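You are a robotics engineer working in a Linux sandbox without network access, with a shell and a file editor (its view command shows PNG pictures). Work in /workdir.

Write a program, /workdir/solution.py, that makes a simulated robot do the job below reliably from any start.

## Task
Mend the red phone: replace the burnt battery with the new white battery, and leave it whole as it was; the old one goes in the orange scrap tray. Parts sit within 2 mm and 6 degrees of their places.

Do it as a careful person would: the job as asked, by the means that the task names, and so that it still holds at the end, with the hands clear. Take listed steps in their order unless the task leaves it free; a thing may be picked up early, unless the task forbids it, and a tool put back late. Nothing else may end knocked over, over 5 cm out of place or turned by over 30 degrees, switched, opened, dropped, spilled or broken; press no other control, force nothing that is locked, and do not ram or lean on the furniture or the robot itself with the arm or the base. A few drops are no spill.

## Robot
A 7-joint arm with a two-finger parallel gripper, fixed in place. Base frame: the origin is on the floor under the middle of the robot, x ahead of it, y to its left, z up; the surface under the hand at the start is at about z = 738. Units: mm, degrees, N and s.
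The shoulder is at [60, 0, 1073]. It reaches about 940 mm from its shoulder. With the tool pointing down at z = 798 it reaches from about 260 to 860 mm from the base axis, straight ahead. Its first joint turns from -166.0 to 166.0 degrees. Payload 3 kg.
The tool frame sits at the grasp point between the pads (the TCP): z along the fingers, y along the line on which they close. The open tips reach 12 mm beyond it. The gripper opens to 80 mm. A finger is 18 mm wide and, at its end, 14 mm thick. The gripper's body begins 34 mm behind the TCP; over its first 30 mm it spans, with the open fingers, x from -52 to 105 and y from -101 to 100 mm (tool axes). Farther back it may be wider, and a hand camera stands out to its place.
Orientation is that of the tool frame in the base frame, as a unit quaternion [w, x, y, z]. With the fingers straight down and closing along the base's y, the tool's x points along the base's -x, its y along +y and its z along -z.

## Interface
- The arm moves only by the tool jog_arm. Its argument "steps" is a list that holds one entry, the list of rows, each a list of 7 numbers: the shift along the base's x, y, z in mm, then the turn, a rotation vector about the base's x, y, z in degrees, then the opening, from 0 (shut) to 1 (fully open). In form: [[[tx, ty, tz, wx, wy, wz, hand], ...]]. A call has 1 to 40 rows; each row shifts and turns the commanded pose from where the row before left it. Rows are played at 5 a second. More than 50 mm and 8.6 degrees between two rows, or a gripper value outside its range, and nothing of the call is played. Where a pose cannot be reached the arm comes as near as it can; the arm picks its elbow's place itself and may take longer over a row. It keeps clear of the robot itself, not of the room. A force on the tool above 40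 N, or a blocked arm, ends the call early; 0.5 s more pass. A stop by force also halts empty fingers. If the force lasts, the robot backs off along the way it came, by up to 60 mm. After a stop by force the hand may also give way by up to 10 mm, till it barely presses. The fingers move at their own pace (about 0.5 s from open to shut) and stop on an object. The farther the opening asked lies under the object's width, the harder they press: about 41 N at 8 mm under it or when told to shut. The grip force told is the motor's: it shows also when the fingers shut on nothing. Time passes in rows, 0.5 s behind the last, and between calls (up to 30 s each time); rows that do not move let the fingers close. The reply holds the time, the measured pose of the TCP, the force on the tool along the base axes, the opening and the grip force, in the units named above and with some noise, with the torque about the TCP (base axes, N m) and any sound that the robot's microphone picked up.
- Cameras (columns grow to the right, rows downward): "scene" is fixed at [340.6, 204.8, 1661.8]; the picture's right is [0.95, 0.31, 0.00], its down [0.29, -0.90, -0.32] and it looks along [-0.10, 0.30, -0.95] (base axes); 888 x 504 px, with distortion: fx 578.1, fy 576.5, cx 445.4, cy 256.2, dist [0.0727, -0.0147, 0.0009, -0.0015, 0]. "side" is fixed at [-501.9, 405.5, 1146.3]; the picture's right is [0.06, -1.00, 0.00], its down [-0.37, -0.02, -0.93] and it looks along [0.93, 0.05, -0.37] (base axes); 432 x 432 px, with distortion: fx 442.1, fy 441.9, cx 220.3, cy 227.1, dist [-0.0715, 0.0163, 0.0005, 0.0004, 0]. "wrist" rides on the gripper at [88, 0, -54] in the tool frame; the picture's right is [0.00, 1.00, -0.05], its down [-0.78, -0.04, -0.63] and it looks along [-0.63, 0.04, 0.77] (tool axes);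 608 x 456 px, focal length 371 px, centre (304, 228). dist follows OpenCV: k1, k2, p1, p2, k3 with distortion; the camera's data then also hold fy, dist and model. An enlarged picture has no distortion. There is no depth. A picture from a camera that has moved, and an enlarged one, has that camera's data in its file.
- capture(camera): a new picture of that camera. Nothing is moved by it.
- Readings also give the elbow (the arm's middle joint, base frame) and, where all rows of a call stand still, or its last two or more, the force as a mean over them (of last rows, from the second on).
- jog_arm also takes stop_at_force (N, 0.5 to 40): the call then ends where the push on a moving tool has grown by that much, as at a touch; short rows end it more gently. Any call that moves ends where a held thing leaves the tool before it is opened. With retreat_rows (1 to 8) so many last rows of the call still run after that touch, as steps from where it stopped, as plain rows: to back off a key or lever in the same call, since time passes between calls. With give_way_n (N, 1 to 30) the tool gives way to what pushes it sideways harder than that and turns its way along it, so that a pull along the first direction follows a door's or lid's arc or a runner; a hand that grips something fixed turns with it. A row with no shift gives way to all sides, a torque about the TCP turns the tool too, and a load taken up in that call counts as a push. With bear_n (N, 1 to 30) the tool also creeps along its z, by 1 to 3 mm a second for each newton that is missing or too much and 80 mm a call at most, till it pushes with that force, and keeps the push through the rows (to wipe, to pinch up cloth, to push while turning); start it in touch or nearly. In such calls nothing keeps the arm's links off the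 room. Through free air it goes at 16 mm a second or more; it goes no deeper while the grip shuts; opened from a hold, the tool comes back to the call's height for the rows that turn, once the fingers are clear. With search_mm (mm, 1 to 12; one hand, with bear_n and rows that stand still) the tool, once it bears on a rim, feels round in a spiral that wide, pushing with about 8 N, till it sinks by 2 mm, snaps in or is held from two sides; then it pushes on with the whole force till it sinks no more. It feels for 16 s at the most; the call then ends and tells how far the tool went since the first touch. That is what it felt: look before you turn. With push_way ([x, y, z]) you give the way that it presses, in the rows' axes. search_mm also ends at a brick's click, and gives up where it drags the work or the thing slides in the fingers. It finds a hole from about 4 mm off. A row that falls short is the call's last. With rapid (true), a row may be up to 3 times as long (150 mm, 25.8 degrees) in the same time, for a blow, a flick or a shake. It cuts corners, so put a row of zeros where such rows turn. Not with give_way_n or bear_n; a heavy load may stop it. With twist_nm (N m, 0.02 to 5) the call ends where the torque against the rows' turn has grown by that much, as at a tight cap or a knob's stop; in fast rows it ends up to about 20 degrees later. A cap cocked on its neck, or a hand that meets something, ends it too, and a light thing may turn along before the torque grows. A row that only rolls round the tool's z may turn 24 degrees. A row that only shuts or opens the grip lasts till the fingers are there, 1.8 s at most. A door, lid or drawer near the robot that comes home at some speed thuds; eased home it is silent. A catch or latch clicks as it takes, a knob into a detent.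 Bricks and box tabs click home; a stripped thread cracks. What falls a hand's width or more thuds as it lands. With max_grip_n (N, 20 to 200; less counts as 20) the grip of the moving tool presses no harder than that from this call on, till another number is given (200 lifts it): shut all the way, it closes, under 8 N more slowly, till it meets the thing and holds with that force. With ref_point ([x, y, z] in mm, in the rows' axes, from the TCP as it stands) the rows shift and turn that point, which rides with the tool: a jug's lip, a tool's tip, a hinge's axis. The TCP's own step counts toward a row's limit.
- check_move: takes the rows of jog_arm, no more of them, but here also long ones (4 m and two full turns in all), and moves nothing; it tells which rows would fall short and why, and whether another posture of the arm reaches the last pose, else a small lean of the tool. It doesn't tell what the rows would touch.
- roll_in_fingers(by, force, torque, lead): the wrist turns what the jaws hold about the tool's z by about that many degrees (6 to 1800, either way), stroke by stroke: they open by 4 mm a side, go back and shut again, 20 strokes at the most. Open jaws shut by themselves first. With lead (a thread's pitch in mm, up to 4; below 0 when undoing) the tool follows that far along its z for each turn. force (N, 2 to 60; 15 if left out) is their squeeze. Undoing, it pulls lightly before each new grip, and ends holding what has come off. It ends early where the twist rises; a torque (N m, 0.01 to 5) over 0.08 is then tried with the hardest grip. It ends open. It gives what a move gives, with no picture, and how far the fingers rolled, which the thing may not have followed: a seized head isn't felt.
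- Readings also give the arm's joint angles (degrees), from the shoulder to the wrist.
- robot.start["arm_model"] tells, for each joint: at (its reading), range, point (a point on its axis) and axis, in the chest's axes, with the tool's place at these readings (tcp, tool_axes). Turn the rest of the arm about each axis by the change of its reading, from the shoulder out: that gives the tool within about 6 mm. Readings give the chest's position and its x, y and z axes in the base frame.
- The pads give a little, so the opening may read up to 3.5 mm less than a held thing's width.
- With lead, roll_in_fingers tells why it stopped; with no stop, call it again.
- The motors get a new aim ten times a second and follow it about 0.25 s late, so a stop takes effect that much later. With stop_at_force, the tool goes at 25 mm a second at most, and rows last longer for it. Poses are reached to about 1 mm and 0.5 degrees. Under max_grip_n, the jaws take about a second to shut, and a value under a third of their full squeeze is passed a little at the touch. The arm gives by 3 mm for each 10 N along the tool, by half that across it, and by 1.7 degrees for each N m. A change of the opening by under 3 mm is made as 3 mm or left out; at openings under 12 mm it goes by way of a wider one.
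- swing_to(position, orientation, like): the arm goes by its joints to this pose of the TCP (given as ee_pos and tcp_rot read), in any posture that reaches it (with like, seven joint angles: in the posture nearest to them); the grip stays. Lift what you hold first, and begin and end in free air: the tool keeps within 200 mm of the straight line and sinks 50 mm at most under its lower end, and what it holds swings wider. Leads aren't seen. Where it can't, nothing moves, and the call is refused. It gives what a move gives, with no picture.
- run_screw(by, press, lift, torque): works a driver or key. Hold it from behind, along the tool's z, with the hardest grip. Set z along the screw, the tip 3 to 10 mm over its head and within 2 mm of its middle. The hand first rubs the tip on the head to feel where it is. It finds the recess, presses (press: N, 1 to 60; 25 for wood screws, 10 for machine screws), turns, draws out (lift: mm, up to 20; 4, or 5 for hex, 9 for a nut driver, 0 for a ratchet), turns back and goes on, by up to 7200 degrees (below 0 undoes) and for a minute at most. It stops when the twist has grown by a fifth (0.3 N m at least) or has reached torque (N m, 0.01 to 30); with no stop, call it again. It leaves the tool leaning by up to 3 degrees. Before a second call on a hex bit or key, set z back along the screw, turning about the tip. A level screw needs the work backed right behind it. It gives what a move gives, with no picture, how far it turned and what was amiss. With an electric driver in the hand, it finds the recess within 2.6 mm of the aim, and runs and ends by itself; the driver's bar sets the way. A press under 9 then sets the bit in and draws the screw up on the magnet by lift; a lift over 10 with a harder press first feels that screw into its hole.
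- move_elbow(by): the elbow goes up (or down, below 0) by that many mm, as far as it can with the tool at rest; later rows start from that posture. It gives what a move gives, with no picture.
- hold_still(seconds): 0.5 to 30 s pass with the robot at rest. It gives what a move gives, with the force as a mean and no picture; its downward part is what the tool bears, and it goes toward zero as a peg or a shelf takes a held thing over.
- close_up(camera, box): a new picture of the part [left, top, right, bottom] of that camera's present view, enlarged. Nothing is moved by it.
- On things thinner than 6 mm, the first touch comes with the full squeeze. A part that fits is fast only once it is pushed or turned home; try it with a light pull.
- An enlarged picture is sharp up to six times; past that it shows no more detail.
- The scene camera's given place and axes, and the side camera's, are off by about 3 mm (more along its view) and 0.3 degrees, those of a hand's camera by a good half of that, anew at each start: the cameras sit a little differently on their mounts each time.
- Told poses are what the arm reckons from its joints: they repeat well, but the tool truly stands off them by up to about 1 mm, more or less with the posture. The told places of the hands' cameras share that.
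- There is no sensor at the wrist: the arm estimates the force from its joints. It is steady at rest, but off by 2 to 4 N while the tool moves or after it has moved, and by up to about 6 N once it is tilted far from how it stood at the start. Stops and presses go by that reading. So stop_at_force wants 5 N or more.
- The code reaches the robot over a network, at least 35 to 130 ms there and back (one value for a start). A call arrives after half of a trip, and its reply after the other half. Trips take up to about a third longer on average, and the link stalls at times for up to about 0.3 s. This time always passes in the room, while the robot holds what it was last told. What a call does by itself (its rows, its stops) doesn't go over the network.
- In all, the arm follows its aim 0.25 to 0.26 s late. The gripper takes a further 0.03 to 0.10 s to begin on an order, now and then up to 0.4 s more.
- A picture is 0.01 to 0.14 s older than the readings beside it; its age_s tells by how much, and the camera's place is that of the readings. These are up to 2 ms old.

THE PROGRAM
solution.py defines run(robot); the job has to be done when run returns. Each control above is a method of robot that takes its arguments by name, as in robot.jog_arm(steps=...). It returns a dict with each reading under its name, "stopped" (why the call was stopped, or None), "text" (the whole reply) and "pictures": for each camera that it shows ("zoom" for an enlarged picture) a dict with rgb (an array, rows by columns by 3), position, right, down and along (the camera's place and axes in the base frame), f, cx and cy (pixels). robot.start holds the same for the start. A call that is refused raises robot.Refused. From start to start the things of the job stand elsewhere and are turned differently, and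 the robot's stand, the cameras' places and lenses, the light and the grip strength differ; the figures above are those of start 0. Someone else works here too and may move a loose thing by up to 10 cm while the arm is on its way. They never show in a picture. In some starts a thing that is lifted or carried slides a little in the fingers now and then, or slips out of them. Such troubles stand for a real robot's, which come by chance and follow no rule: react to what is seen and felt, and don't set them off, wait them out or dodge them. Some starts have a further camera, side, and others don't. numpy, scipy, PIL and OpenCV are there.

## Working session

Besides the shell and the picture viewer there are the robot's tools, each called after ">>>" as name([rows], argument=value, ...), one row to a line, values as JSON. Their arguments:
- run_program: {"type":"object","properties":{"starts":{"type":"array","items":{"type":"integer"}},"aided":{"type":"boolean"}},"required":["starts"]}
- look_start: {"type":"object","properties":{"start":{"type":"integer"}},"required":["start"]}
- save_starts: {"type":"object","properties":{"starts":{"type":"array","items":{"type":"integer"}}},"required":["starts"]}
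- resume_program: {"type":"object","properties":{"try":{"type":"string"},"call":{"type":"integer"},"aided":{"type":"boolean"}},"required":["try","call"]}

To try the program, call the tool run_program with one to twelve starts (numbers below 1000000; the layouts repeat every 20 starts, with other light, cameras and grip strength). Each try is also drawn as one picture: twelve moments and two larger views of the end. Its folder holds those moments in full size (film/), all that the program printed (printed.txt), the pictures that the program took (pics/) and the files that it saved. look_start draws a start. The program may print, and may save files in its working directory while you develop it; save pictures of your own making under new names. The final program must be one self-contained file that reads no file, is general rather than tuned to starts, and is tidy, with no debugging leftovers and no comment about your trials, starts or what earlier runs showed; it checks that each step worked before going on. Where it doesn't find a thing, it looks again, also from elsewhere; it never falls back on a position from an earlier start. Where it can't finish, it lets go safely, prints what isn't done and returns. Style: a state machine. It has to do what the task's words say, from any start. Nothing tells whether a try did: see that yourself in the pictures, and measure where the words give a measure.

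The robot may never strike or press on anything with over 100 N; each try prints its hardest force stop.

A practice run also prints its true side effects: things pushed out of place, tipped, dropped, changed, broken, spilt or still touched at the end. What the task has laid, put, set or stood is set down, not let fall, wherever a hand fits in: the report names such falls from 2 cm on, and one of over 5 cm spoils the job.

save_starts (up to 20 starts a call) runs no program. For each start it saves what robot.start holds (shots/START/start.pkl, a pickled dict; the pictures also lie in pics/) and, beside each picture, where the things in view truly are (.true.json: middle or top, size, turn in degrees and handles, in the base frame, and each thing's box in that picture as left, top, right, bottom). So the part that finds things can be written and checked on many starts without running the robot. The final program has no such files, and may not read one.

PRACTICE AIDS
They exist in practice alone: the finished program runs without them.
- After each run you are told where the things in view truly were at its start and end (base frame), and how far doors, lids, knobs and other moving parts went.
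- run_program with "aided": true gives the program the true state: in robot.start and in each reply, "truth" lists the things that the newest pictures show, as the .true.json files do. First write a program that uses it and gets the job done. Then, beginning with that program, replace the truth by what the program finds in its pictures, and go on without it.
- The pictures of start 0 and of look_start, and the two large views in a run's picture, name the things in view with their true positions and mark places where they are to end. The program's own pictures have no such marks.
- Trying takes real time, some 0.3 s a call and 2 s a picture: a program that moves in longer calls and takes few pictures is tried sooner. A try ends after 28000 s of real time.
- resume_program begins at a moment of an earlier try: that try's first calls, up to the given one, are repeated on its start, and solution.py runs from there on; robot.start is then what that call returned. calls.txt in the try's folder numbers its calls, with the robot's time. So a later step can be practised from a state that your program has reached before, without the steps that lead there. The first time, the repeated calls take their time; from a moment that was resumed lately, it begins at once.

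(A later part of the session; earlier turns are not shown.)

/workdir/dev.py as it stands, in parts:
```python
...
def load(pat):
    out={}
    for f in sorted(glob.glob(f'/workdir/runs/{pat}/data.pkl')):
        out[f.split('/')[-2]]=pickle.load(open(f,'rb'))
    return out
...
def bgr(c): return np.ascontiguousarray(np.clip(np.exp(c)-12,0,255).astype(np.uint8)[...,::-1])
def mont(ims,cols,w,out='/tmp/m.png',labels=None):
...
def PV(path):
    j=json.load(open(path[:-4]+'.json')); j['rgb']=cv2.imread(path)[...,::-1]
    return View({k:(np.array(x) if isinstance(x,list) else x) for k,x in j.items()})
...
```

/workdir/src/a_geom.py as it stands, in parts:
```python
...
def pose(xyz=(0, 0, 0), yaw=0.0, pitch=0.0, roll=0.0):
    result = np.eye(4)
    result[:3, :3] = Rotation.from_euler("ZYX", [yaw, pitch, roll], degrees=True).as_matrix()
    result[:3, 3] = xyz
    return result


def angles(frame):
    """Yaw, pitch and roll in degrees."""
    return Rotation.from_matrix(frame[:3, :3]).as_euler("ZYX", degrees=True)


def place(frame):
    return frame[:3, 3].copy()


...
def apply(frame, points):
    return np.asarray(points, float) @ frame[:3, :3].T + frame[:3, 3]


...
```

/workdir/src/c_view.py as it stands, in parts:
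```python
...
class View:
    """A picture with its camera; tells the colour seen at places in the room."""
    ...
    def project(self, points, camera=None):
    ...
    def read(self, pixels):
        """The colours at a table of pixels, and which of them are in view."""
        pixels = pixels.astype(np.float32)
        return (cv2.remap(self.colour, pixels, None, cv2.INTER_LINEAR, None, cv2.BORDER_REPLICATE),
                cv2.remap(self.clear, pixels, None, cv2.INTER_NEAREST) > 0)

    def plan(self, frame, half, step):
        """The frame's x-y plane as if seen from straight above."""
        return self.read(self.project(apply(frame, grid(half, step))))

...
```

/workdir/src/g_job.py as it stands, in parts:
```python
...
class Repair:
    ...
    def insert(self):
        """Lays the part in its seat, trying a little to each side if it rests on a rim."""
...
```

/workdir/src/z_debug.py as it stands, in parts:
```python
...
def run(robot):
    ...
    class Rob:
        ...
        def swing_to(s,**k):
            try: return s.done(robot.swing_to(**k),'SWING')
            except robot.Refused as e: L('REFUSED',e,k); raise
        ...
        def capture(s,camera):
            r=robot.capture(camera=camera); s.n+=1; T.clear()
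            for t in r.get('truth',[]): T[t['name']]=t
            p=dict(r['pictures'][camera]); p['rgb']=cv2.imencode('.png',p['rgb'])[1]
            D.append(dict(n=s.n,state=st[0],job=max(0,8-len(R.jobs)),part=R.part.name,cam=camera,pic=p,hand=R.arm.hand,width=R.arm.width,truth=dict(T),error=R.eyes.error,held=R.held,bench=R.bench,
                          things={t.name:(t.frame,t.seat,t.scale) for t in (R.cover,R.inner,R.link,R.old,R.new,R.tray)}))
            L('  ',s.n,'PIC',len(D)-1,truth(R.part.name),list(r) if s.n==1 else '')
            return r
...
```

View /tmp/m.png

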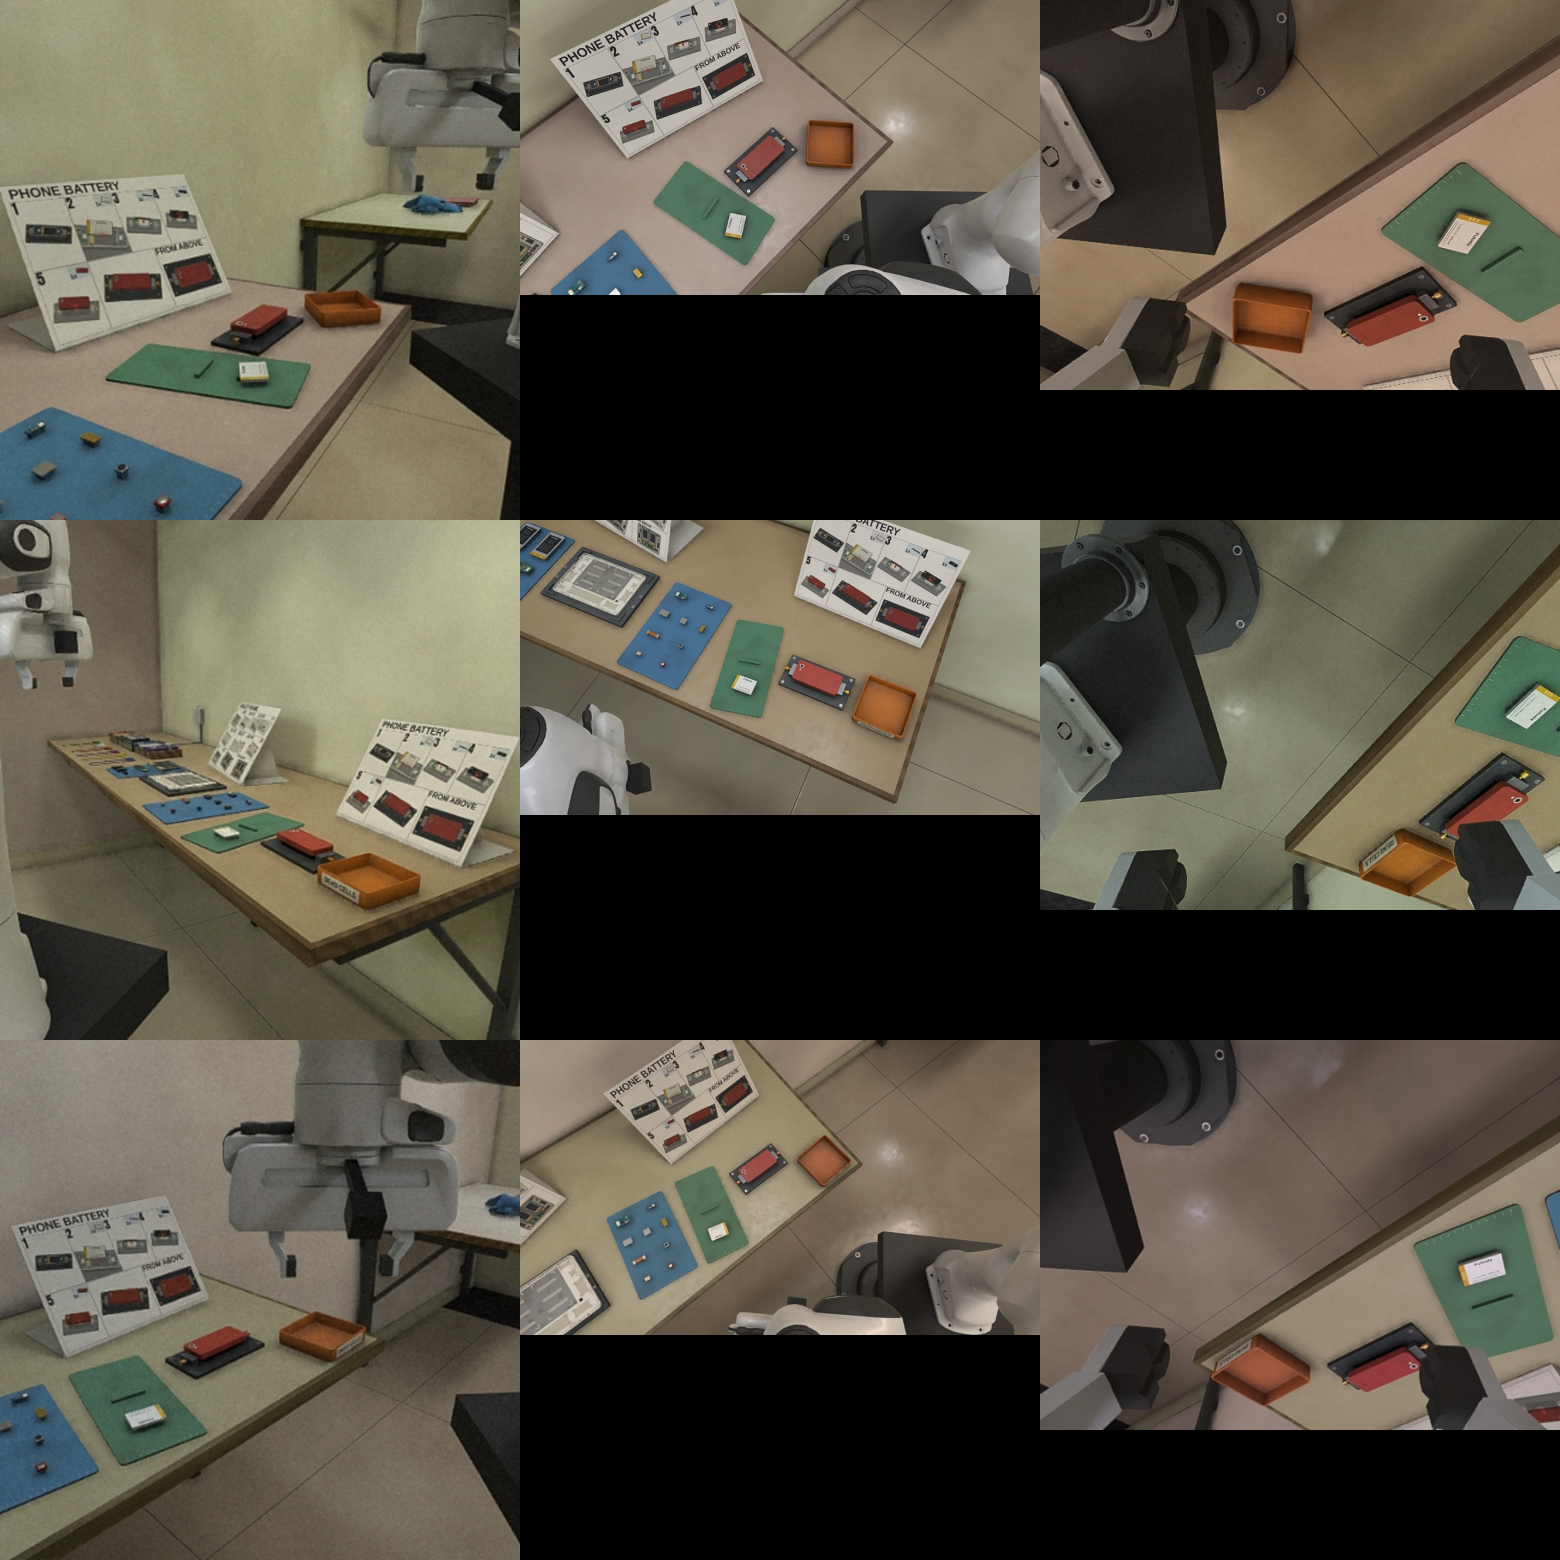

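```bash
cd /workdir && cat > /tmp/a.py <<'E'
from dev import *
ims=[]
for s in (56,1,13,4):
    st=pickle.load(open(f'shots/{s}/start.pkl','rb'))
    v=View(st['pictures']['wrist'])
    c,seen=v.plan(pose((0,0,740)),(350,350),1.0)
    i=bgr(c); i[~seen]=0
    for x in range(-300,301,100):
        cv2.line(i,(350+x,0),(350+x,700),(0,255,255),1); cv2.line(i,(0,350+x),(700,350+x),(0,255,255),1)
        cv2.putText(i,str(x),(350+x,12),0,.4,(0,255,255)); cv2.putText(i,str(x),(0,350+x),0,.4,(0,255,255))
    ims.append(np.clip(i*1.8,0,255).astype(np.uint8))
mont(ims,2,600)
E
python3 -c "exec(open('/tmp/a.py').read())"
```

```text
(no output)
```

View /tmp/m.png

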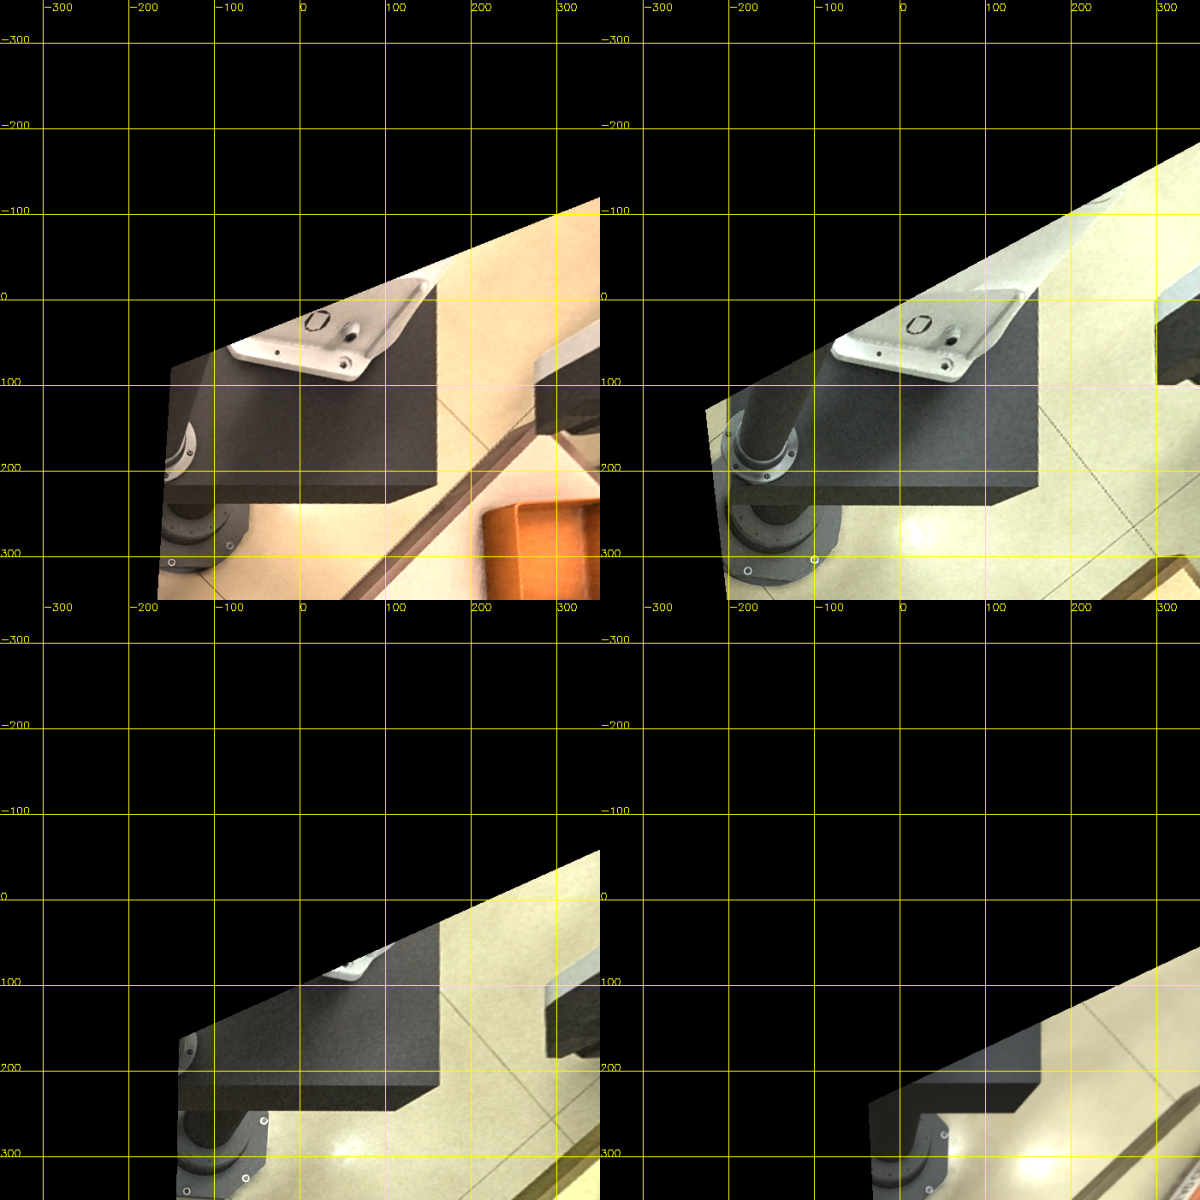

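```bash
cd /workdir && cat > panda.py <<'E'
from dev import *
DH=[(0,333,0),(0,0,-90),(0,316,90),(82.5,0,90),(-82.5,384,-90),(0,0,90),(88,0,90)]
S={2:[(0,0,30,60),(0,0,80,60),(0,-120,0,60),(0,-170,0,60)],3:[(0,0,-60,50),(0,0,-100,60),(80,60,0,55),(80,20,0,55)],
4:[(0,0,20,55),(0,0,60,55),(-80,95,0,60),(-80,60,0,55)],
5:[(0,30,0,52),(0,82,0,50),(0,0,-220,58),(0,52,-180,45),(0,75,-160,30)]+[(s*10,y,z,25) for s in(1,-1) for y,z in((80,-140),(82,-125),(85,-110),(87,-95),(90,-80),(92,-65),(95,-50))],
6:[(0,0,9,50),(85,35,0,47),(85,0,0,47),(85,-15,0,47)],7:[(0,0,70,45),(20,40,80,24),(40,20,80,24),(40,60,85,20),(60,40,85,20)],
8:[(0,y,z,30) for y in(-75,-40,0,40,75) for z in(-60,-85)]+[(88,0,-54,30),(60,0,-80,25),(0,45,0,12),(0,-45,0,12)]}
def frames(j):
    q=np.array(j,float); q[3]=-q[3]; q[5]=180-q[5]; q[6]+=45
    T=pose((60,0,740)); F=[T]
    for (a,d,al),t in zip(DH,q):
        T=T@pose((a,0,0),roll=al)@pose((0,0,d),t); F.append(T)
    F.append(T@pose((0,0,207),-45)); return F
def spheres(j):
    F=frames(j); return np.vstack([np.column_stack([apply(F[k],np.array(v)[:,:3]),np.array(v)[:,3],[k]*len(v)]) for k,v in S.items()])
def clear(j,P=(-163,172)):
    s=spheres(j); d=np.hypot(s[:,0]-P[0],s[:,1]-P[1])-s[:,3]-25; k=d.argmin(); return round(d[k]),int(s[k,4]),round(s[k,2])
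E
cat > /tmp/a.py <<'E'
from panda import *
for j in ([51.65,-46.46,57.98,146.77,41.35,68.56,81.62],[54,-41,55,136,34,74,90],[28,-74,84,154,77,78,55],[99,2,18,146,-1,32,119],[55,-12,50,128,11,60,100],[83,-20,25,145,10,54,100],[34,-74,64,143,60,92,67],[37,-49,92,140,63,59,86],[51,-48,57,146,42,71,81]):
    T=frames(j)[-1]; print(j,place(T),angles(T@TOOL_TO_HAND),clear(j))
for s in range(20):
    t=[t for t in json.load(open(f'shots/{s}/pics/000_scene.true.json'))] 
    t=t if isinstance(t[0],dict) else json.load(open(f'shots/{s}/pics/000_scene.true.json'))['things']
    print(s,[(x['name'].split()[-1],round(np.degrees(np.arctan2(x['centre'][1],x['centre'][0]-60)))) for x in t if x['name'] in('red back cover','white battery')],end='; ')
E
python3 -c "exec(open('/tmp/a.py').read())"
```

```text
[51.65, -46.46, 57.98, 146.77, 41.35, 68.56, 81.62] [-103.8  358.4 1032.7] [180.  -0.   0.] (-4, 5, 1305)
[54, -41, 55, 136, 34, 74, 90] [-144.6  375.  1092.5] [-179.6    0.1    0.3] (-5, 5, 1351)
[28, -74, 84, 154, 77, 78, 55] [-36.3 357.9 901. ] [179.6   0.6   0.1] (-3, 5, 1152)
[99, 2, 18, 146, -1, 32, 119] [-147.7  405.1  897.8] [178.8  -0.1  -0. ] (-1, 5, 1240)
[55, -12, 50, 128, 11, 60, 100] [ -88.6  478.9 1066. ] [178.9  -0.4  -0.1] (15, 5, 1362)
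[83, -20, 25, 145, 10, 54, 100] [ -74.1  401.2 1026.2] [-179.3    0.3    0.2] (-1, 5, 1308)
[34, -74, 64, 143, 60, 92, 67] [-105.7  357.6 1042. ] [179.8  -0.2   0. ] (31, 6, 1249)
[37, -49, 92, 140, 63, 59, 86] [-224.3  360.7  904.3] [179.2  -0.9   0.2] (34, 5, 1226)
[51, -48, 57, 146, 42, 71, 81] [-103.   357.8 1043. ] [179.5  -0.7   0.1] (-3, 5, 1310)
0 [('battery', 87), ('cover', 69)]; 1 [('battery', 90), ('cover', 74)]; 2 [('battery', 38), ('cover', 17)]; 3 [('battery', 84), ('cover', 63)]; 4 [('battery', 88), ('cover', 67)]; 5 [('battery', 86), ('cover', 67)]; 6 [('battery', 79), ('cover', 61)]; 7 [('battery', 83), ('cover', 60)]; 8 [('battery', 86), ('cover', 67)]; 9 [('battery', 84), ('cover', 70)]; 10 [('battery', 84), ('cover', 62)]; 11 [('battery', 88), ('cover', 66)]; 12 [('battery', 55), ('cover', 35)]; 13 [('battery', 82), ('cover', 63)]; 14 [('battery', 89), ('cover', 67)]; 15 [('battery', 91), ('cover', 68)]; 16 [('battery', 89), ('cover', 70)]; 17 [('battery', 92), ('cover', 68)]; 18 [('battery', 76), ('cover', 57)]; 19 [('battery', 89), ('cover', 72)]; 
```

>>> save_starts(starts=[1000,1001,1003,1004,1005,1008,1009,1011,1013,1014,1015,1016,1017,1019,1020,1021,1024,1025,1028,1029])

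```text
shots/1000: start.pkl, pics/000_scene.true.json, pics/000_wrist.true.json, pics/000_side.true.json
shots/1001: start.pkl, pics/000_scene.true.json, pics/000_wrist.true.json, pics/000_side.true.json
shots/1003: start.pkl, pics/000_scene.true.json, pics/000_wrist.true.json, pics/000_side.true.json
shots/1004: start.pkl, pics/000_scene.true.json, pics/000_wrist.true.json, pics/000_side.true.json
shots/1005: start.pkl, pics/000_scene.true.json, pics/000_wrist.true.json, pics/000_side.true.json
shots/1008: start.pkl, pics/000_scene.true.json, pics/000_wrist.true.json, pics/000_side.true.json
shots/1009: start.pkl, pics/000_scene.true.json, pics/000_wrist.true.json, pics/000_side.true.json
shots/1011: start.pkl, pics/000_scene.true.json, pics/000_wrist.true.json, pics/000_side.true.json
shots/1013: start.pkl, pics/000_scene.true.json, pics/000_wrist.true.json, pics/000_side.true.json
shots/1014: start.pkl, pics/000_scene.true.json, pics/000_wrist.true.json, pics/000_side.true.json
shots/1015: start.pkl, pics/000_scene.true.json, pics/000_wrist.true.json, pics/000_side.true.json
shots/1016: start.pkl, pics/000_scene.true.json, pics/000_wrist.true.json, pics/000_side.true.json
shots/1017: start.pkl, pics/000_scene.true.json, pics/000_wrist.true.json, pics/000_side.true.json
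shots/1019: start.pkl, pics/000_scene.true.json, pics/000_wrist.true.json, pics/000_side.true.json
shots/1020: start.pkl, pics/000_scene.true.json, pics/000_wrist.true.json, pics/000_side.true.json
shots/1021: start.pkl, pics/000_scene.true.json, pics/000_wrist.true.json, pics/000_side.true.json
shots/1024: start.pkl, pics/000_scene.true.json, pics/000_wrist.true.json, pics/000_side.true.json
shots/1025: start.pkl, pics/000_scene.true.json, pics/000_wrist.true.json, pics/000_side.true.json
shots/1028: start.pkl, pics/000_scene.true.json, pics/000_wrist.true.json, pics/000_side.true.json
shots/1029: start.pkl, pics/000_scene.true.json, pics/000_wrist.true.json, pics/000_side.true.json
```

>>> save_starts(starts=[1031,1034,1035,1036,1037,1039,1040,1041,1049,1056,1059,1061,1069,1076,1079,1081,1099,1101,1119,1121])

```text
shots/1031: start.pkl, pics/000_scene.true.json, pics/000_wrist.true.json, pics/000_side.true.json
shots/1034: start.pkl, pics/000_scene.true.json, pics/000_wrist.true.json, pics/000_side.true.json
shots/1035: start.pkl, pics/000_scene.true.json, pics/000_wrist.true.json, pics/000_side.true.json
shots/1036: start.pkl, pics/000_scene.true.json, pics/000_wrist.true.json, pics/000_side.true.json
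shots/1037: start.pkl, pics/000_scene.true.json, pics/000_wrist.true.json, pics/000_side.true.json
shots/1039: start.pkl, pics/000_scene.true.json, pics/000_wrist.true.json, pics/000_side.true.json
shots/1040: start.pkl, pics/000_scene.true.json, pics/000_wrist.true.json, pics/000_side.true.json
shots/1041: start.pkl, pics/000_scene.true.json, pics/000_wrist.true.json, pics/000_side.true.json
shots/1049: start.pkl, pics/000_scene.true.json, pics/000_wrist.true.json, pics/000_side.true.json
shots/1056: start.pkl, pics/000_scene.true.json, pics/000_wrist.true.json, pics/000_side.true.json
shots/1059: start.pkl, pics/000_scene.true.json, pics/000_wrist.true.json, pics/000_side.true.json
shots/1061: start.pkl, pics/000_scene.true.json, pics/000_wrist.true.json, pics/000_side.true.json
shots/1069: start.pkl, pics/000_scene.true.json, pics/000_wrist.true.json, pics/000_side.true.json
shots/1076: start.pkl, pics/000_scene.true.json, pics/000_wrist.true.json, pics/000_side.true.json
shots/1079: start.pkl, pics/000_scene.true.json, pics/000_wrist.true.json, pics/000_side.true.json
shots/1081: start.pkl, pics/000_scene.true.json, pics/000_wrist.true.json, pics/000_side.true.json
shots/1099: start.pkl, pics/000_scene.true.json, pics/000_wrist.true.json, pics/000_side.true.json
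shots/1101: start.pkl, pics/000_scene.true.json, pics/000_wrist.true.json, pics/000_side.true.json
shots/1119: start.pkl, pics/000_scene.true.json, pics/000_wrist.true.json, pics/000_side.true.json
shots/1121: start.pkl, pics/000_scene.true.json, pics/000_wrist.true.json, pics/000_side.true.json
```

```bash
cd /workdir
cat > /tmp/a.py <<'E'
from panda import *
n=0
for f in sorted(glob.glob('shots/*/start.pkl'),key=lambda s:int(s.split('/')[1])):
    s=pickle.load(open(f,'rb')); n+=1
    if abs(s['joint angles'][2])>20 or s['ee_pos'][0]<-20: print(f.split('/')[1],np.round(s['joint angles']).astype(int),np.round(s['ee_pos']).astype(int),np.round(s['elbow']).astype(int),clear(s['joint angles']))
print(n)
E
python3 -c "exec(open('/tmp/a.py').read())"
```

```text
1 [ 54 -41  55 136  34  74  90] [-147  377 1094] [ -96  -98 1343] (-5, 5, 1351)
8 [ 55 -12  50 128  11  60 100] [ -93  476 1062] [   0   25 1393] (11, 5, 1360)
13 [ 83 -20  25 145  10  54 100] [ -74  404 1028] [  21  -32 1396] (0, 5, 1309)
56 [ 52 -46  58 147  41  69  82] [-104  359 1033] [-118 -113 1322] (-4, 5, 1305)
1001 [ 53 -16  44 128  12  64  91] [ -26  481 1092] [  -3   12 1393] (35, 5, 1377)
1003 [ 94 -28  14 147   8  61 103] [ -68  368 1066] [  45  -82 1389] (-4, 5, 1303)
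1005 [ 78 -11  32 130   7  59 106] [-120  458 1065] [  19   19 1396] (3, 5, 1363)
1008 [ 67  -9  21 132   4  56  85] [  76  490 1044] [  44   38 1397] (118, 5, 1352)
1009 [ 74 -20  31 146  13  52  96] [ -52  407 1015] [   8  -30 1394] (3, 5, 1320)
1017 [ 50 -13  41 128   9  62  85] [  37  493 1083] [  13   27 1395] (80, 5, 1373)
1021 [ 64 -25  38 144  18  58  89] [ -37  409 1043] [ -19  -47 1387] (-5, 5, 1335)
1028 [ 82  -6  30 129   4  56 110] [-136  466 1043] [  24   42 1395] (9, 5, 1350)
1031 [ 62 -28  38 145  19  59  87] [ -27  403 1048] [ -26  -55 1383] (-5, 5, 1336)
1035 [ 60 -17  29 131   9  64  84] [  50  467 1095] [  13   -1 1396] (74, 5, 1380)
1036 [ 57 -13  48 126  11  63  99] [ -90  477 1086] [  -2   17 1393] (9, 5, 1374)
1037 [ 53 -25  42 142  19  58  82] [   9  427 1041] [ -29  -27 1386] (19, 5, 1344)
1039 [ 43 -13  53 137  13  52  88] [  -2  473 1012] [  -1   33 1392] (55, 5, 1329)
1059 [ 70 -35  29 146  18  66  87] [ -20  373 1082] [ -20  -99 1374] (0, 5, 1325)
1079 [ 74 -20  33 146  14  52  97] [ -68  405 1011] [   5  -28 1394] (-7, 5, 1318)
1081 [125   5 -11 117   1  58 113] [-171  518 1042] [  11   98 1381] (41, 5, 1344)
1119 [ 66 -30  29 151  17  57  83] [  16  382 1034] [ -15  -71 1383] (22, 5, 1328)
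61
```

```bash
cd /workdir && cat > /tmp/a.py <<'E'
from panda import *
rng=np.random.default_rng(0)
def ik(p,j3,q0):
    def f(v):
        q=np.insert(v,2,j3); T=frames(q)[-1]
        return np.r_[place(T)-p,300*(T[:3,:3]-np.diag([-1,1,-1])).ravel()]
    return np.insert(least_squares(f,np.delete(q0,2)).x,2,j3)
def ik2(p,j5,q0):
    def f(v):
        q=np.insert(v,4,j5); T=frames(q)[-1]
        return np.r_[place(T)-p,300*(T[:3,:3]-np.diag([-1,1,-1])).ravel()]
    return np.insert(least_squares(f,np.delete(q0,4)).x,4,j5)
Q=[np.array([51.65,-46.46,57.98,146.77,41.35,68.56,81.62]),np.array([54.,-41,55,136,34,74,90])]
for k in range(40):
    p=np.array([rng.uniform(-200,-40),rng.uniform(345,440),rng.uniform(995,1095)]); q=Q[0]; good=None
    for j5 in range(70,10,-2):
        q=ik2(p,j5,q)
        if clear(q)[0]>=-5: good=q
        elif good is not None: break
    if good is not None and good[1]>-90: Q.append(good); print(p,good.round(),clear(good))
pickle.dump(Q,open('/tmp/Q.pkl','wb'))
E
python3 -c "exec(open('/tmp/a.py').read())"
```

```text
[-98.1 370.6 999.1] [ 41. -53.  68. 147.  52.  70. 254.] (-3, 5, 1266)
[-197.4  422.3 1086.3] [ 33. -51.  71. 124.  48.  82. 265.] (-2, 5, 1324)
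[-102.9  414.3 1049.4] [ 23. -72.  68. 134.  62.  93. 245.] (-3, 5, 1246)
[-50.4 422.5 995.3] [ 70. -16.  35. 145.  12.  49. 276.] (13, 5, 1308)
[ -62.8  348.2 1068. ] [ 42. -60.  55. 146.  46.  82. 250.] (-1, 5, 1300)
[-171.9  427.  1049.1] [ 29. -56.  74. 128.  54.  81. 259.] (-2, 5, 1290)
[-152.   385.2  997.8] [ 41. -48.  73. 141.  50.  67. 262.] (-2, 5, 1289)
[-180.1  408.7 1059.7] [ 36. -50.  71. 130.  48.  77. 264.] (-3, 5, 1314)
[-101.5  381.4 1094.7] [ 40. -54.  58. 137.  44.  82. 256.] (-5, 5, 1325)
[ -43.1  410.1 1060. ] [ 76. -23.  27. 142.  12.  60. 274.] (8, 5, 1348)
[ -89.8  381.9 1008.5] [ 36. -57.  69. 144.  54.  75. 250.] (-5, 5, 1274)
[ -84.6  394.9 1026. ] [ 26. -72.  69. 140.  62.  89. 243.] (-3, 5, 1237)
[-122.3  429.5 1088.4] [ 20. -71.  66. 126.  60.  97. 247.] (-1, 5, 1269)
[-142.8  399.3 1027.2] [ 36. -54.  71. 137.  52.  75. 258.] (-3, 5, 1289)
[-104.9  377.1 1034.2] [ 41. -53.  64. 143.  48.  74. 256.] (-4, 5, 1291)
[ -57.6  366.6 1057.3] [ 32. -68.  61. 144.  54.  88. 243.] (-4, 5, 1270)
[-186.6  424.1 1073.7] [ 31. -53.  72. 125.  50.  82. 263.] (-3, 5, 1313)
[-161.7  428.3 1000.9] [ 27. -57.  79. 132.  58.  76. 256.] (-4, 5, 1261)
[-146.2  359.3 1040. ] [ 65. -34.  52. 144.  30.  62. 276.] (-5, 5, 1331)
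[ -72.6  366.9 1000.2] [ 37. -60.  68. 148.  56.  76. 247.] (-5, 5, 1251)
[-135.3  363.9 1004.1] [ 52. -41.  64. 146.  42.  62. 266.] (-4, 5, 1294)
[-107.1  373.4 1062.2] [ 44. -51.  60. 141.  44.  76. 258.] (-3, 5, 1312)
[-168.1  434.5 1031.5] [ 27. -57.  76. 128.  56.  80. 258.] (-4, 5, 1277)
[-183.1  404.8 1087.7] [ 39. -48.  67. 128.  44.  79. 267.] (-3, 5, 1336)
[-129.5  435.7 1045. ] [ 21. -69.  71. 129.  62.  90. 249.] (-1, 5, 1251)
[-132.   403.9 1094.5] [ 34. -56.  64. 131.  48.  85. 257.] (-5, 5, 1321)
[ -48.2  388.7 1070.8] [ 80. -27.  23. 144.  12.  62. 276.] (3, 5, 1321)
[-120.4  395.3 1073.6] [ 36. -55.  64. 135.  48.  81. 256.] (-4, 5, 1314)
[-133.7  414.8 1066.1] [ 29. -60.  68. 131.  54.  85. 254.] (-5, 5, 1291)
[ -50.9  355.9 1067.9] [ 33. -68.  58. 145.  52.  89. 243.] (-5, 5, 1278)
[-51.6 437.  996.5] [ 64. -14.  40. 142.  12.  49. 275.] (19, 5, 1322)
[ -61.8  438.2 1090.7] [  6. -86.  61. 127.  68. 110. 234.] (-5, 5, 1222)
[-176.2  437.4 1084. ] [ 26. -59.  71. 123.  54.  87. 259.] (0, 5, 1301)
[ -68.4  390.6 1018.2] [ 23. -79.  68. 142.  66.  94. 238.] (-4, 5, 1210)
[ -71.7  432.7 1021.6] [ 69. -16.  37. 140.  12.  53. 278.] (4, 5, 1325)
[-113.8  387.1 1088.1] [ 40. -52.  60. 136.  44.  81. 258.] (-3, 5, 1324)
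[-193.5  414.5 1056.4] [ 35. -49.  73. 128.  48.  77. 266.] (-4, 5, 1314)
[-195.5  413.3  996.6] [ 33. -48.  81. 132.  52.  69. 265.] (-4, 5, 1282)
[ -78.7  393.7 1087.9] [ 23. -74.  61. 135.  58.  98. 242.] (-5, 5, 1265)
[-189.4  424.9 1001.7] [ 30. -51.  81. 130.  54.  72. 262.] (-4, 5, 1277)
```

```bash
cd /workdir && sed -i 's/pose((0,0,207),-45)/pose((0,0,207),135)/' panda.py && cat > /tmp/a.py <<'E'
from panda import *
Q=[q-np.array([0,0,0,0,0,0,180*(q[6]>150)]) for q in pickle.load(open('/tmp/Q.pkl','rb')) if q[4]>20]
pickle.dump(Q,open('/tmp/Q2.pkl','wb'))
def seg(a,b,n=12):
    qs=[a+(b-a)*s for s in np.linspace(0,1,n+1)]
    P=np.array([place(frames(q)[-1]) for q in qs]); d=P[-1]-P[0]; d/=np.linalg.norm(d)+1e-9
    return min(clear(q)[0] for q in qs[1:]), round(np.linalg.norm(np.cross(P-P[0],d),axis=1).max()), round(max(spheres(q)[:,2].max() for q in qs[::3]))
def route(q,a,b,d,f):
    q1=q+np.array([a,0,0,0,0,0,0]); q2=np.array([q1[0],b,q1[2],d,0,f,q[6]]); q3=np.array([65,b,0,d,0,f,q[6]]); q4=np.array([65,-13,0,133,0,59,q[6]])
    return [q,q1,q2,q3,q4]
for par in [(20,-20,50,60),(30,-20,50,60),(40,-20,50,60),(30,-30,60,60),(30,-20,60,30),(40,-30,70,60),(40,-15,50,90),(50,-15,50,120),(40,-20,45,120)]:
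    R=np.array([[seg(a,b) for a,b in zip(r,r[1:])] for r in (route(q,*par) for q in Q[::3])])
    print(par,R[:,:,0].min(0),R[:,:,1].max(0),R[:,:,2].max(0))
E
python3 -c "exec(open('/tmp/a.py').read())"
cat > solution.py <<'E'
import numpy as np
from scipy.spatial.transform import Rotation as R
def run(robot):
    def go(p,yaw,pitch):
        r=R.from_euler('ZY',[yaw,180+pitch],degrees=True)
        try: r=robot.swing_to(position=p,orientation=np.roll(r.as_quat(),1).tolist()); print(r['joint angles'])
        except robot.Refused as e: print(e)
    go([300,350,1250],100,0)
    go([330,300,1350],195,0)
    go([330,300,1400],195,-50)
    robot.capture(camera='wrist')
    go([330,300,1450],195,-80)
    robot.capture(camera='wrist')
    raise SystemExit
E
```

```text
(20, -20, 50, 60) [-39 -50 -71 119] [  8 150  98 165] [1396 1872 1935 1935]
(30, -20, 50, 60) [-39  -6 -64 119] [ 17 150 123 165] [1396 1872 1935 1935]
(40, -20, 50, 60) [-39  35 -66 119] [ 30 150 150 165] [1396 1872 1935 1935]
(30, -30, 60, 60) [-39   5 -68 119] [ 17 133 129 164] [1396 1820 1925 1925]
(30, -20, 60, 30) [-39 -11 -73 119] [ 17 161 131 177] [1396 1882 1949 1949]
(40, -30, 70, 60) [-39  26 -68 119] [ 30 103 167 131] [1396 1760 1874 1874]
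(40, -15, 50, 90) [-39 -12 -71 119] [ 30 128 149 116] [1396 1815 1851 1851]
(50, -15, 50, 120) [-39  11 -65 119] [ 47 124 152 104] [1396 1789 1829 1829]
(40, -20, 45, 120) [-39   2 -66 119] [ 30 127 119 130] [1396 1810 1858 1858]
```

>>> run_program(starts=[0], aided=true)

```text
start 0: the program ran to its end; ended at 9 s after 6 calls; force stops 0; side effects: none; picture: runs/033_start0/film.png
truly, at the start (base frame, mm): white battery middle [88.0, 589.0, 751.0], turned 123.0 degrees; red back cover middle [272.0, 558.0, 766.0], turned -39.0 degrees; scrap top [388.0, 396.0, 742.0], turned -40.0 degrees; green parts mat middle [130.0, 639.0, 743.0], turned -40.0 degrees; red buzzer motor middle [-62.0, 711.0, 752.0], turned -21.0 degrees; camera module middle [-22.0, 770.0, 752.0], turned -21.0 degrees; orange scrap tray middle [388.0, 396.0, 752.0], turned -40.0 degrees; gold aerial block middle [28.0, 832.0, 751.0], turned -21.0 degrees
truly, at the end (base frame, mm): white battery middle [88.0, 589.0, 751.0], turned 123.0 degrees; red back cover middle [272.0, 558.0, 766.0], turned -39.0 degrees; scrap top [388.0, 396.0, 742.0], turned -40.0 degrees
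[103.2, -31.0, -35.4, 116.2, -17.2, 89.9, -28.0]
[86.0, -26.1, -26.2, 100.2, -11.4, 103.0, -135.2]
[33.6, 14.2, 0.0, 53.9, 37.4, 155.7, -133.0]
it found no way there; nothing moved
```

```bash
cd /workdir && ls runs/033_start0/pics && cat > /tmp/a.py <<'E'
from dev import *
f=sorted(glob.glob('runs/033_start0/pics/*wrist.png'))[-1]
v=PV(f); i=bgr(v.colour)
for z in range(800,2000,100):
    x,y=v.project(np.array([-163,172,z])); cv2.putText(i,f'- {z}',(int(x),int(y)+4),0,.4,(0,255,255))
cv2.imwrite('/tmp/m.png',i)
E
python3 -c "exec(open('/tmp/a.py').read())"
```

```text
000_scene.json
000_scene.png
000_side.json
000_side.png
000_wrist.json
000_wrist.png
005_wrist.json
005_wrist.png
007_wrist.json
007_wrist.png
```

View /tmp/m.png

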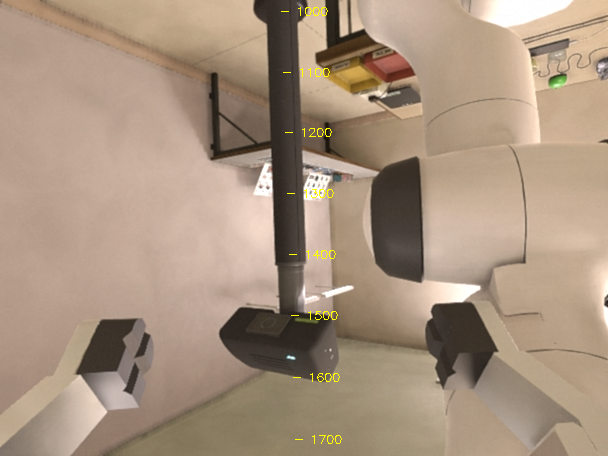

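```bash
cd /workdir && cat > route.py <<'E'
from panda import *
SP={k:np.array(v,float) for k,v in S.items()}; SP[1]=np.array([(0,-80,0,60),(0,-30,0,60),(0,0,-120,60),(0,0,-170,60)],float)
K=np.concatenate([[k]*len(SP[k]) for k in range(1,9)]); RAD=np.concatenate([SP[k][:,3] for k in range(1,9)])
A=[pose((a,0,0),roll=al)@pose((0,0,d)) for a,d,al in DH]; E8=pose((0,0,207),135)
def fk(J):
    q=np.radians(np.column_stack([J[:,0],J[:,1],J[:,2],-J[:,3],J[:,4],180-J[:,5],J[:,6]+45])); n=len(q)
    T=np.tile(pose((60,0,740)),(n,1,1)); P=[]
    for k in range(8):
        if k<7:
            R=np.tile(np.eye(4),(n,1,1)); c,s=np.cos(q[:,k]),np.sin(q[:,k]); R[:,0,0]=c;R[:,1,1]=c;R[:,0,1]=-s;R[:,1,0]=s
            T=T@A[k]@R
        else: T=T@E8
        P.append(np.einsum('nij,kj->nki',T[:,:3,:3],SP[k+1][:,:3])+T[:,None,:3,3])
    return np.concatenate(P,1),T[:,:3,3]
def clr(P):
    d=np.hypot(np.hypot(P[...,0]+163,P[...,1]-172),np.maximum(P[...,2]-1500,0))-25-RAD
    h=np.linalg.norm(np.maximum(np.abs(P-(-145,172,1535))-(85,100,60),0),axis=-1)-RAD
    a,b=K>=6,K<=3
    s=(np.linalg.norm(P[:,a,None]-P[:,None,b],axis=-1)-RAD[a][:,None]-RAD[b]).min((1,2))
    return np.minimum(np.minimum(d,h).min(1),s)
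def seg(a,b,n=10,power=1):
    s=np.linspace(0,1,n+1)**power; P,T=fk(a+(b-a)*s[:,None]); d=T[-1]-T[0]; d/=np.linalg.norm(d)+1e-9
    return clr(P),np.linalg.norm(np.cross(T-T[0],d),axis=1).max(),(np.hypot(P[...,0],P[...,1])+RAD).max(1),P[...,2].max(),min(T[0,2],T[-1,2])-T[:,2].min(),T[:,2].min()
Q=pickle.load(open('/tmp/Q2.pkl','rb'))
E
cp /tmp/Q2.pkl Q2.pkl
cat > /tmp/a.py <<'E'
from route import *
import sys
seed=int(sys.argv[1]); N=int(sys.argv[2]); rng=np.random.default_rng(seed)
Qs=[Q[0],Q[1]]+[q for q in Q[2::4] if q[1]>-75]; C0=[clr(fk(q[None])[0])[0] for q in Qs]
G=np.array([55,-13,0,133,0,59,0.])
lo=np.array([-150,-90,-150,20,-150,-20,-190]); hi=np.array([150,90,150,160,150,165,110])
def cost(x,verbose=False):
    W=x.reshape(N,7); c=np.maximum(W-hi,0).sum()+np.maximum(lo-W,0).sum(); worst=0
    for q,c0 in zip(Qs,C0):
        cl,dev,rad,top,sink,low=seg(q,W[0],8,2); need=c0+np.minimum(np.linspace(0,1,9)**2*120,50)
        worst=max(worst,np.maximum(need-cl,0).max()*3+max(dev-150,0)+max(sink-30,0)+max(rad[-1]-560,0)*.3)
        if verbose: print(cl.round(),round(dev))
    c+=worst
    for k,(a,b) in enumerate(zip(W,list(W[1:])+[G])):
        cl,dev,rad,top,sink,low=seg(a,b,12)
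        c+=2*max(50-cl.min(),0)+max(dev-150,0)+max(sink-30,0)+max(1000-low,0)+.02*max(top-1500,0)+(k<N-1)*.3*max(rad.max()-560,0)+.02*np.abs(a-b).sum()
        if verbose: print(k,cl.round(),round(dev),rad.round().max(),round(top),round(sink))
    return c+.02*np.abs(W[0]-Q[0]).sum()
W0=[[70,-50,70,120,40,70,60],[100,-60,20,100,0,60,30],[55,-60,0,110,0,60,0]]
m=np.array(W0 if N==3 else [W0[0],[80,-70,0,100,0,60,0]],float).ravel(); C=np.eye(len(m))*20**2; t=time.time(); best=(1e9,m)
while time.time()-t<100:
    X=rng.multivariate_normal(m,C,60); f=np.array([cost(x) for x in X]); o=f.argsort()[:12]; D=X[o]-m
    C=.75*C+.25*D.T@D/12+np.eye(len(m))*.02; m=X[o].mean(0)
    if f.min()<best[0]: best=(f.min(),X[f.argmin()])
x=np.round(best[1]/5)*5; print(seed,N,best[0],cost(x),x.reshape(N,7).tolist(),fk(x.reshape(N,7))[1].round().tolist()); 
if cost(x)<60: cost(x,True)
E
nproc; for a in "0 2" "1 2" "2 3" "3 3"; do OMP_NUM_THREADS=1 python3 -c "exec(open('/tmp/a.py').read())" $a > "/tmp/o_${a// /_}.txt" & done; wait; cat /tmp/o_*.txt
```

```text
2
0 2 16.888839840716813 37.57123181504451 [[85.0, -45.0, 75.0, 70.0, 5.0, 145.0, 65.0], [85.0, -90.0, -10.0, 135.0, 5.0, 145.0, 20.0]] [[-313.0, -128.0, 1345.0], [73.0, -54.0, 1267.0]]
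[ -4.   1.  18.  12.  27.  55. 108. 127. 134.] 136
[ -5.   1.  19.  25.  37.  62.  98. 127. 134.] 116
[ -3.   4.  19.  30.  43.  71. 120. 125. 134.] 151
[ -2.   4.  21.  50.  92. 110. 118. 123. 134.] 136
[ -5.  -1.  14.  40.  47.  71. 119. 124. 134.] 153
[ -4.   3.  20.  32.  43.  67. 120. 125. 134.] 141
[ -5.  -1.  13.  13.  25.  61.  87. 129. 134.] 123
[ -4.   2.  19.  48.  90. 115. 117. 123. 134.] 142
[ -4.   1.  16.  43.  54.  75. 119. 124. 134.] 134
[ -0.   5.  22.  51.  93. 106. 117. 122. 134.] 131
[ -4.   1.  18.  46.  86. 106. 118. 124. 134.] 139
0 [134. 134. 134. 130.  94.  65.  53.  45.  41.  42.  72. 102. 126.] 92 553.0 1592 0
1 [126. 110.  76.  56.  58.  61.  62.  68.  82.  92.  79.  60.  56.] 110 555.0 1519 0
1 2 20.546011958487277 27.926741737814925 [[75.0, -45.0, 75.0, 65.0, -5.0, 90.0, 0.0], [115.0, -90.0, -20.0, 125.0, -0.0, 60.0, -0.0]] [[-504.0, -25.0, 1473.0], [198.0, 120.0, 1556.0]]
[ -4.   1.  16.  17.  29.  72. 102. 122. 125.] 139
[ -5.   0.  17.  28.  37.  51.  92. 122. 125.] 117
[ -3.   3.  17.  35.  52.  94. 118. 120. 125.] 149
[ -2.   3.  19.  45.  83.  98. 117. 119. 125.] 121
[ -5.  -1.  11.  34.  59.  99. 117. 120. 125.] 149
[ -4.   2.  17.  37.  51.  84. 113. 120. 125.] 139
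[ -5.  -2.  11.  17.  27.  47.  80. 123. 125.] 130
[ -4.   1.  17.  43.  81. 104. 117. 119. 125.] 127
[ -4.   1.  14.  38.  64.  81. 114. 120. 125.] 128
[ -0.   5.  20.  47.  84.  95. 117. 119. 125.] 114
[ -4.   1.  16.  41.  77.  94. 117. 119. 125.] 128
0 [125. 128. 130. 118.  81.  51.  58.  58.  57.  55.  97. 144. 170.] 131 570.0 1705 0
1 [170. 157. 133. 115.  86.  78.  76.  72.  80.  96.  85.  62.  56.] 151 555.0 1612 0
2 3 14.67455391953046 15.451462886309873 [[70.0, -40.0, 80.0, 80.0, 5.0, 130.0, 60.0], [75.0, -90.0, 45.0, 110.0, 5.0, 140.0, 40.0], [75.0, -90.0, -10.0, 140.0, 0.0, 140.0, 35.0]] [[-370.0, 35.0, 1293.0], [-190.0, -46.0, 1278.0], [83.0, -31.0, 1244.0]]
[ -4.  -0.  12.  20.  27.  43.  75. 115. 122.] 83
[ -5.  -1.  13.  31.  38.  44.  67. 111. 122.] 66
[ -3.   2.  14.  30.  46.  56.  87. 119. 122.] 95
[ -2.   2.  14.  35.  64.  92.  98. 118. 122.] 83
[ -5.  -2.   7.  26.  53.  57.  87. 118. 122.] 97
[ -4.   1.  14.  29.  46.  54.  83. 119. 122.] 87
[ -5.  -2.   8.  19.  26.  42.  62. 107. 122.] 72
[ -4.   0.  13.  34.  63.  99. 102. 118. 122.] 88
[ -4.  -0.  10.  28.  56.  62.  87. 118. 122.] 81
[ -0.   4.  16.  36.  65.  87.  96. 118. 122.] 78
[ -4.  -0.  12.  32.  61.  91.  95. 118. 122.] 87
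0 [122. 122. 122. 123. 123. 123. 123. 124. 124. 124. 124. 125. 125.] 22 561.0 1483 0
1 [125. 113.  93.  83.  77.  71.  65.  59.  61.  78. 103. 107. 102.] 46 470.0 1537 0
2 [102.  85.  65.  62.  65.  66.  67.  74.  90.  93.  77.  59.  56.] 88 555.0 1499 0
3 3 15.006178426815387 19.222492460258888 [[75.0, -35.0, 80.0, 85.0, 10.0, 115.0, 25.0], [75.0, -90.0, 45.0, 105.0, 10.0, 130.0, 5.0], [75.0, -90.0, -10.0, 140.0, 5.0, 130.0, 5.0]] [[-415.0, 39.0, 1270.0], [-237.0, -33.0, 1299.0], [77.0, 9.0, 1260.0]]
[ -4.  -0.  12.  19.  24.  50.  75. 104. 125.] 83
[ -5.  -1.  12.  30.  37.  43.  61.  99. 125.] 68
[ -3.   2.  14.  29.  42.  61.  90. 111. 125.] 93
[ -2.   2.  14.  34.  62.  87.  90. 113. 125.] 78
[ -5.  -2.   7.  25.  50.  64.  92. 113. 125.] 94
[ -4.   1.  14.  29.  43.  61.  83. 108. 125.] 86
[ -5.  -3.   7.  19.  25.  41.  57.  95. 125.] 73
[ -4.  -0.  12.  32.  61.  93.  93. 114. 125.] 83
[ -4.  -0.  10.  27.  53.  68.  80. 108. 125.] 79
[ -0.   3.  15.  35.  63.  81.  87. 112. 125.] 73
[ -4.  -0.  11.  31.  59.  87.  88. 110. 125.] 82
0 [125. 125. 125. 125. 124. 113. 103.  95.  92.  94. 102. 116. 125.] 35 555.0 1484 2
1 [125. 122. 105.  91.  81.  72.  65.  59.  62.  74.  83. 100. 106.] 56 498.0 1558 0
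2 [106.  88.  66.  62.  65.  66.  66.  74.  89.  93.  77.  59.  56.] 87 555.0 1510 0
```

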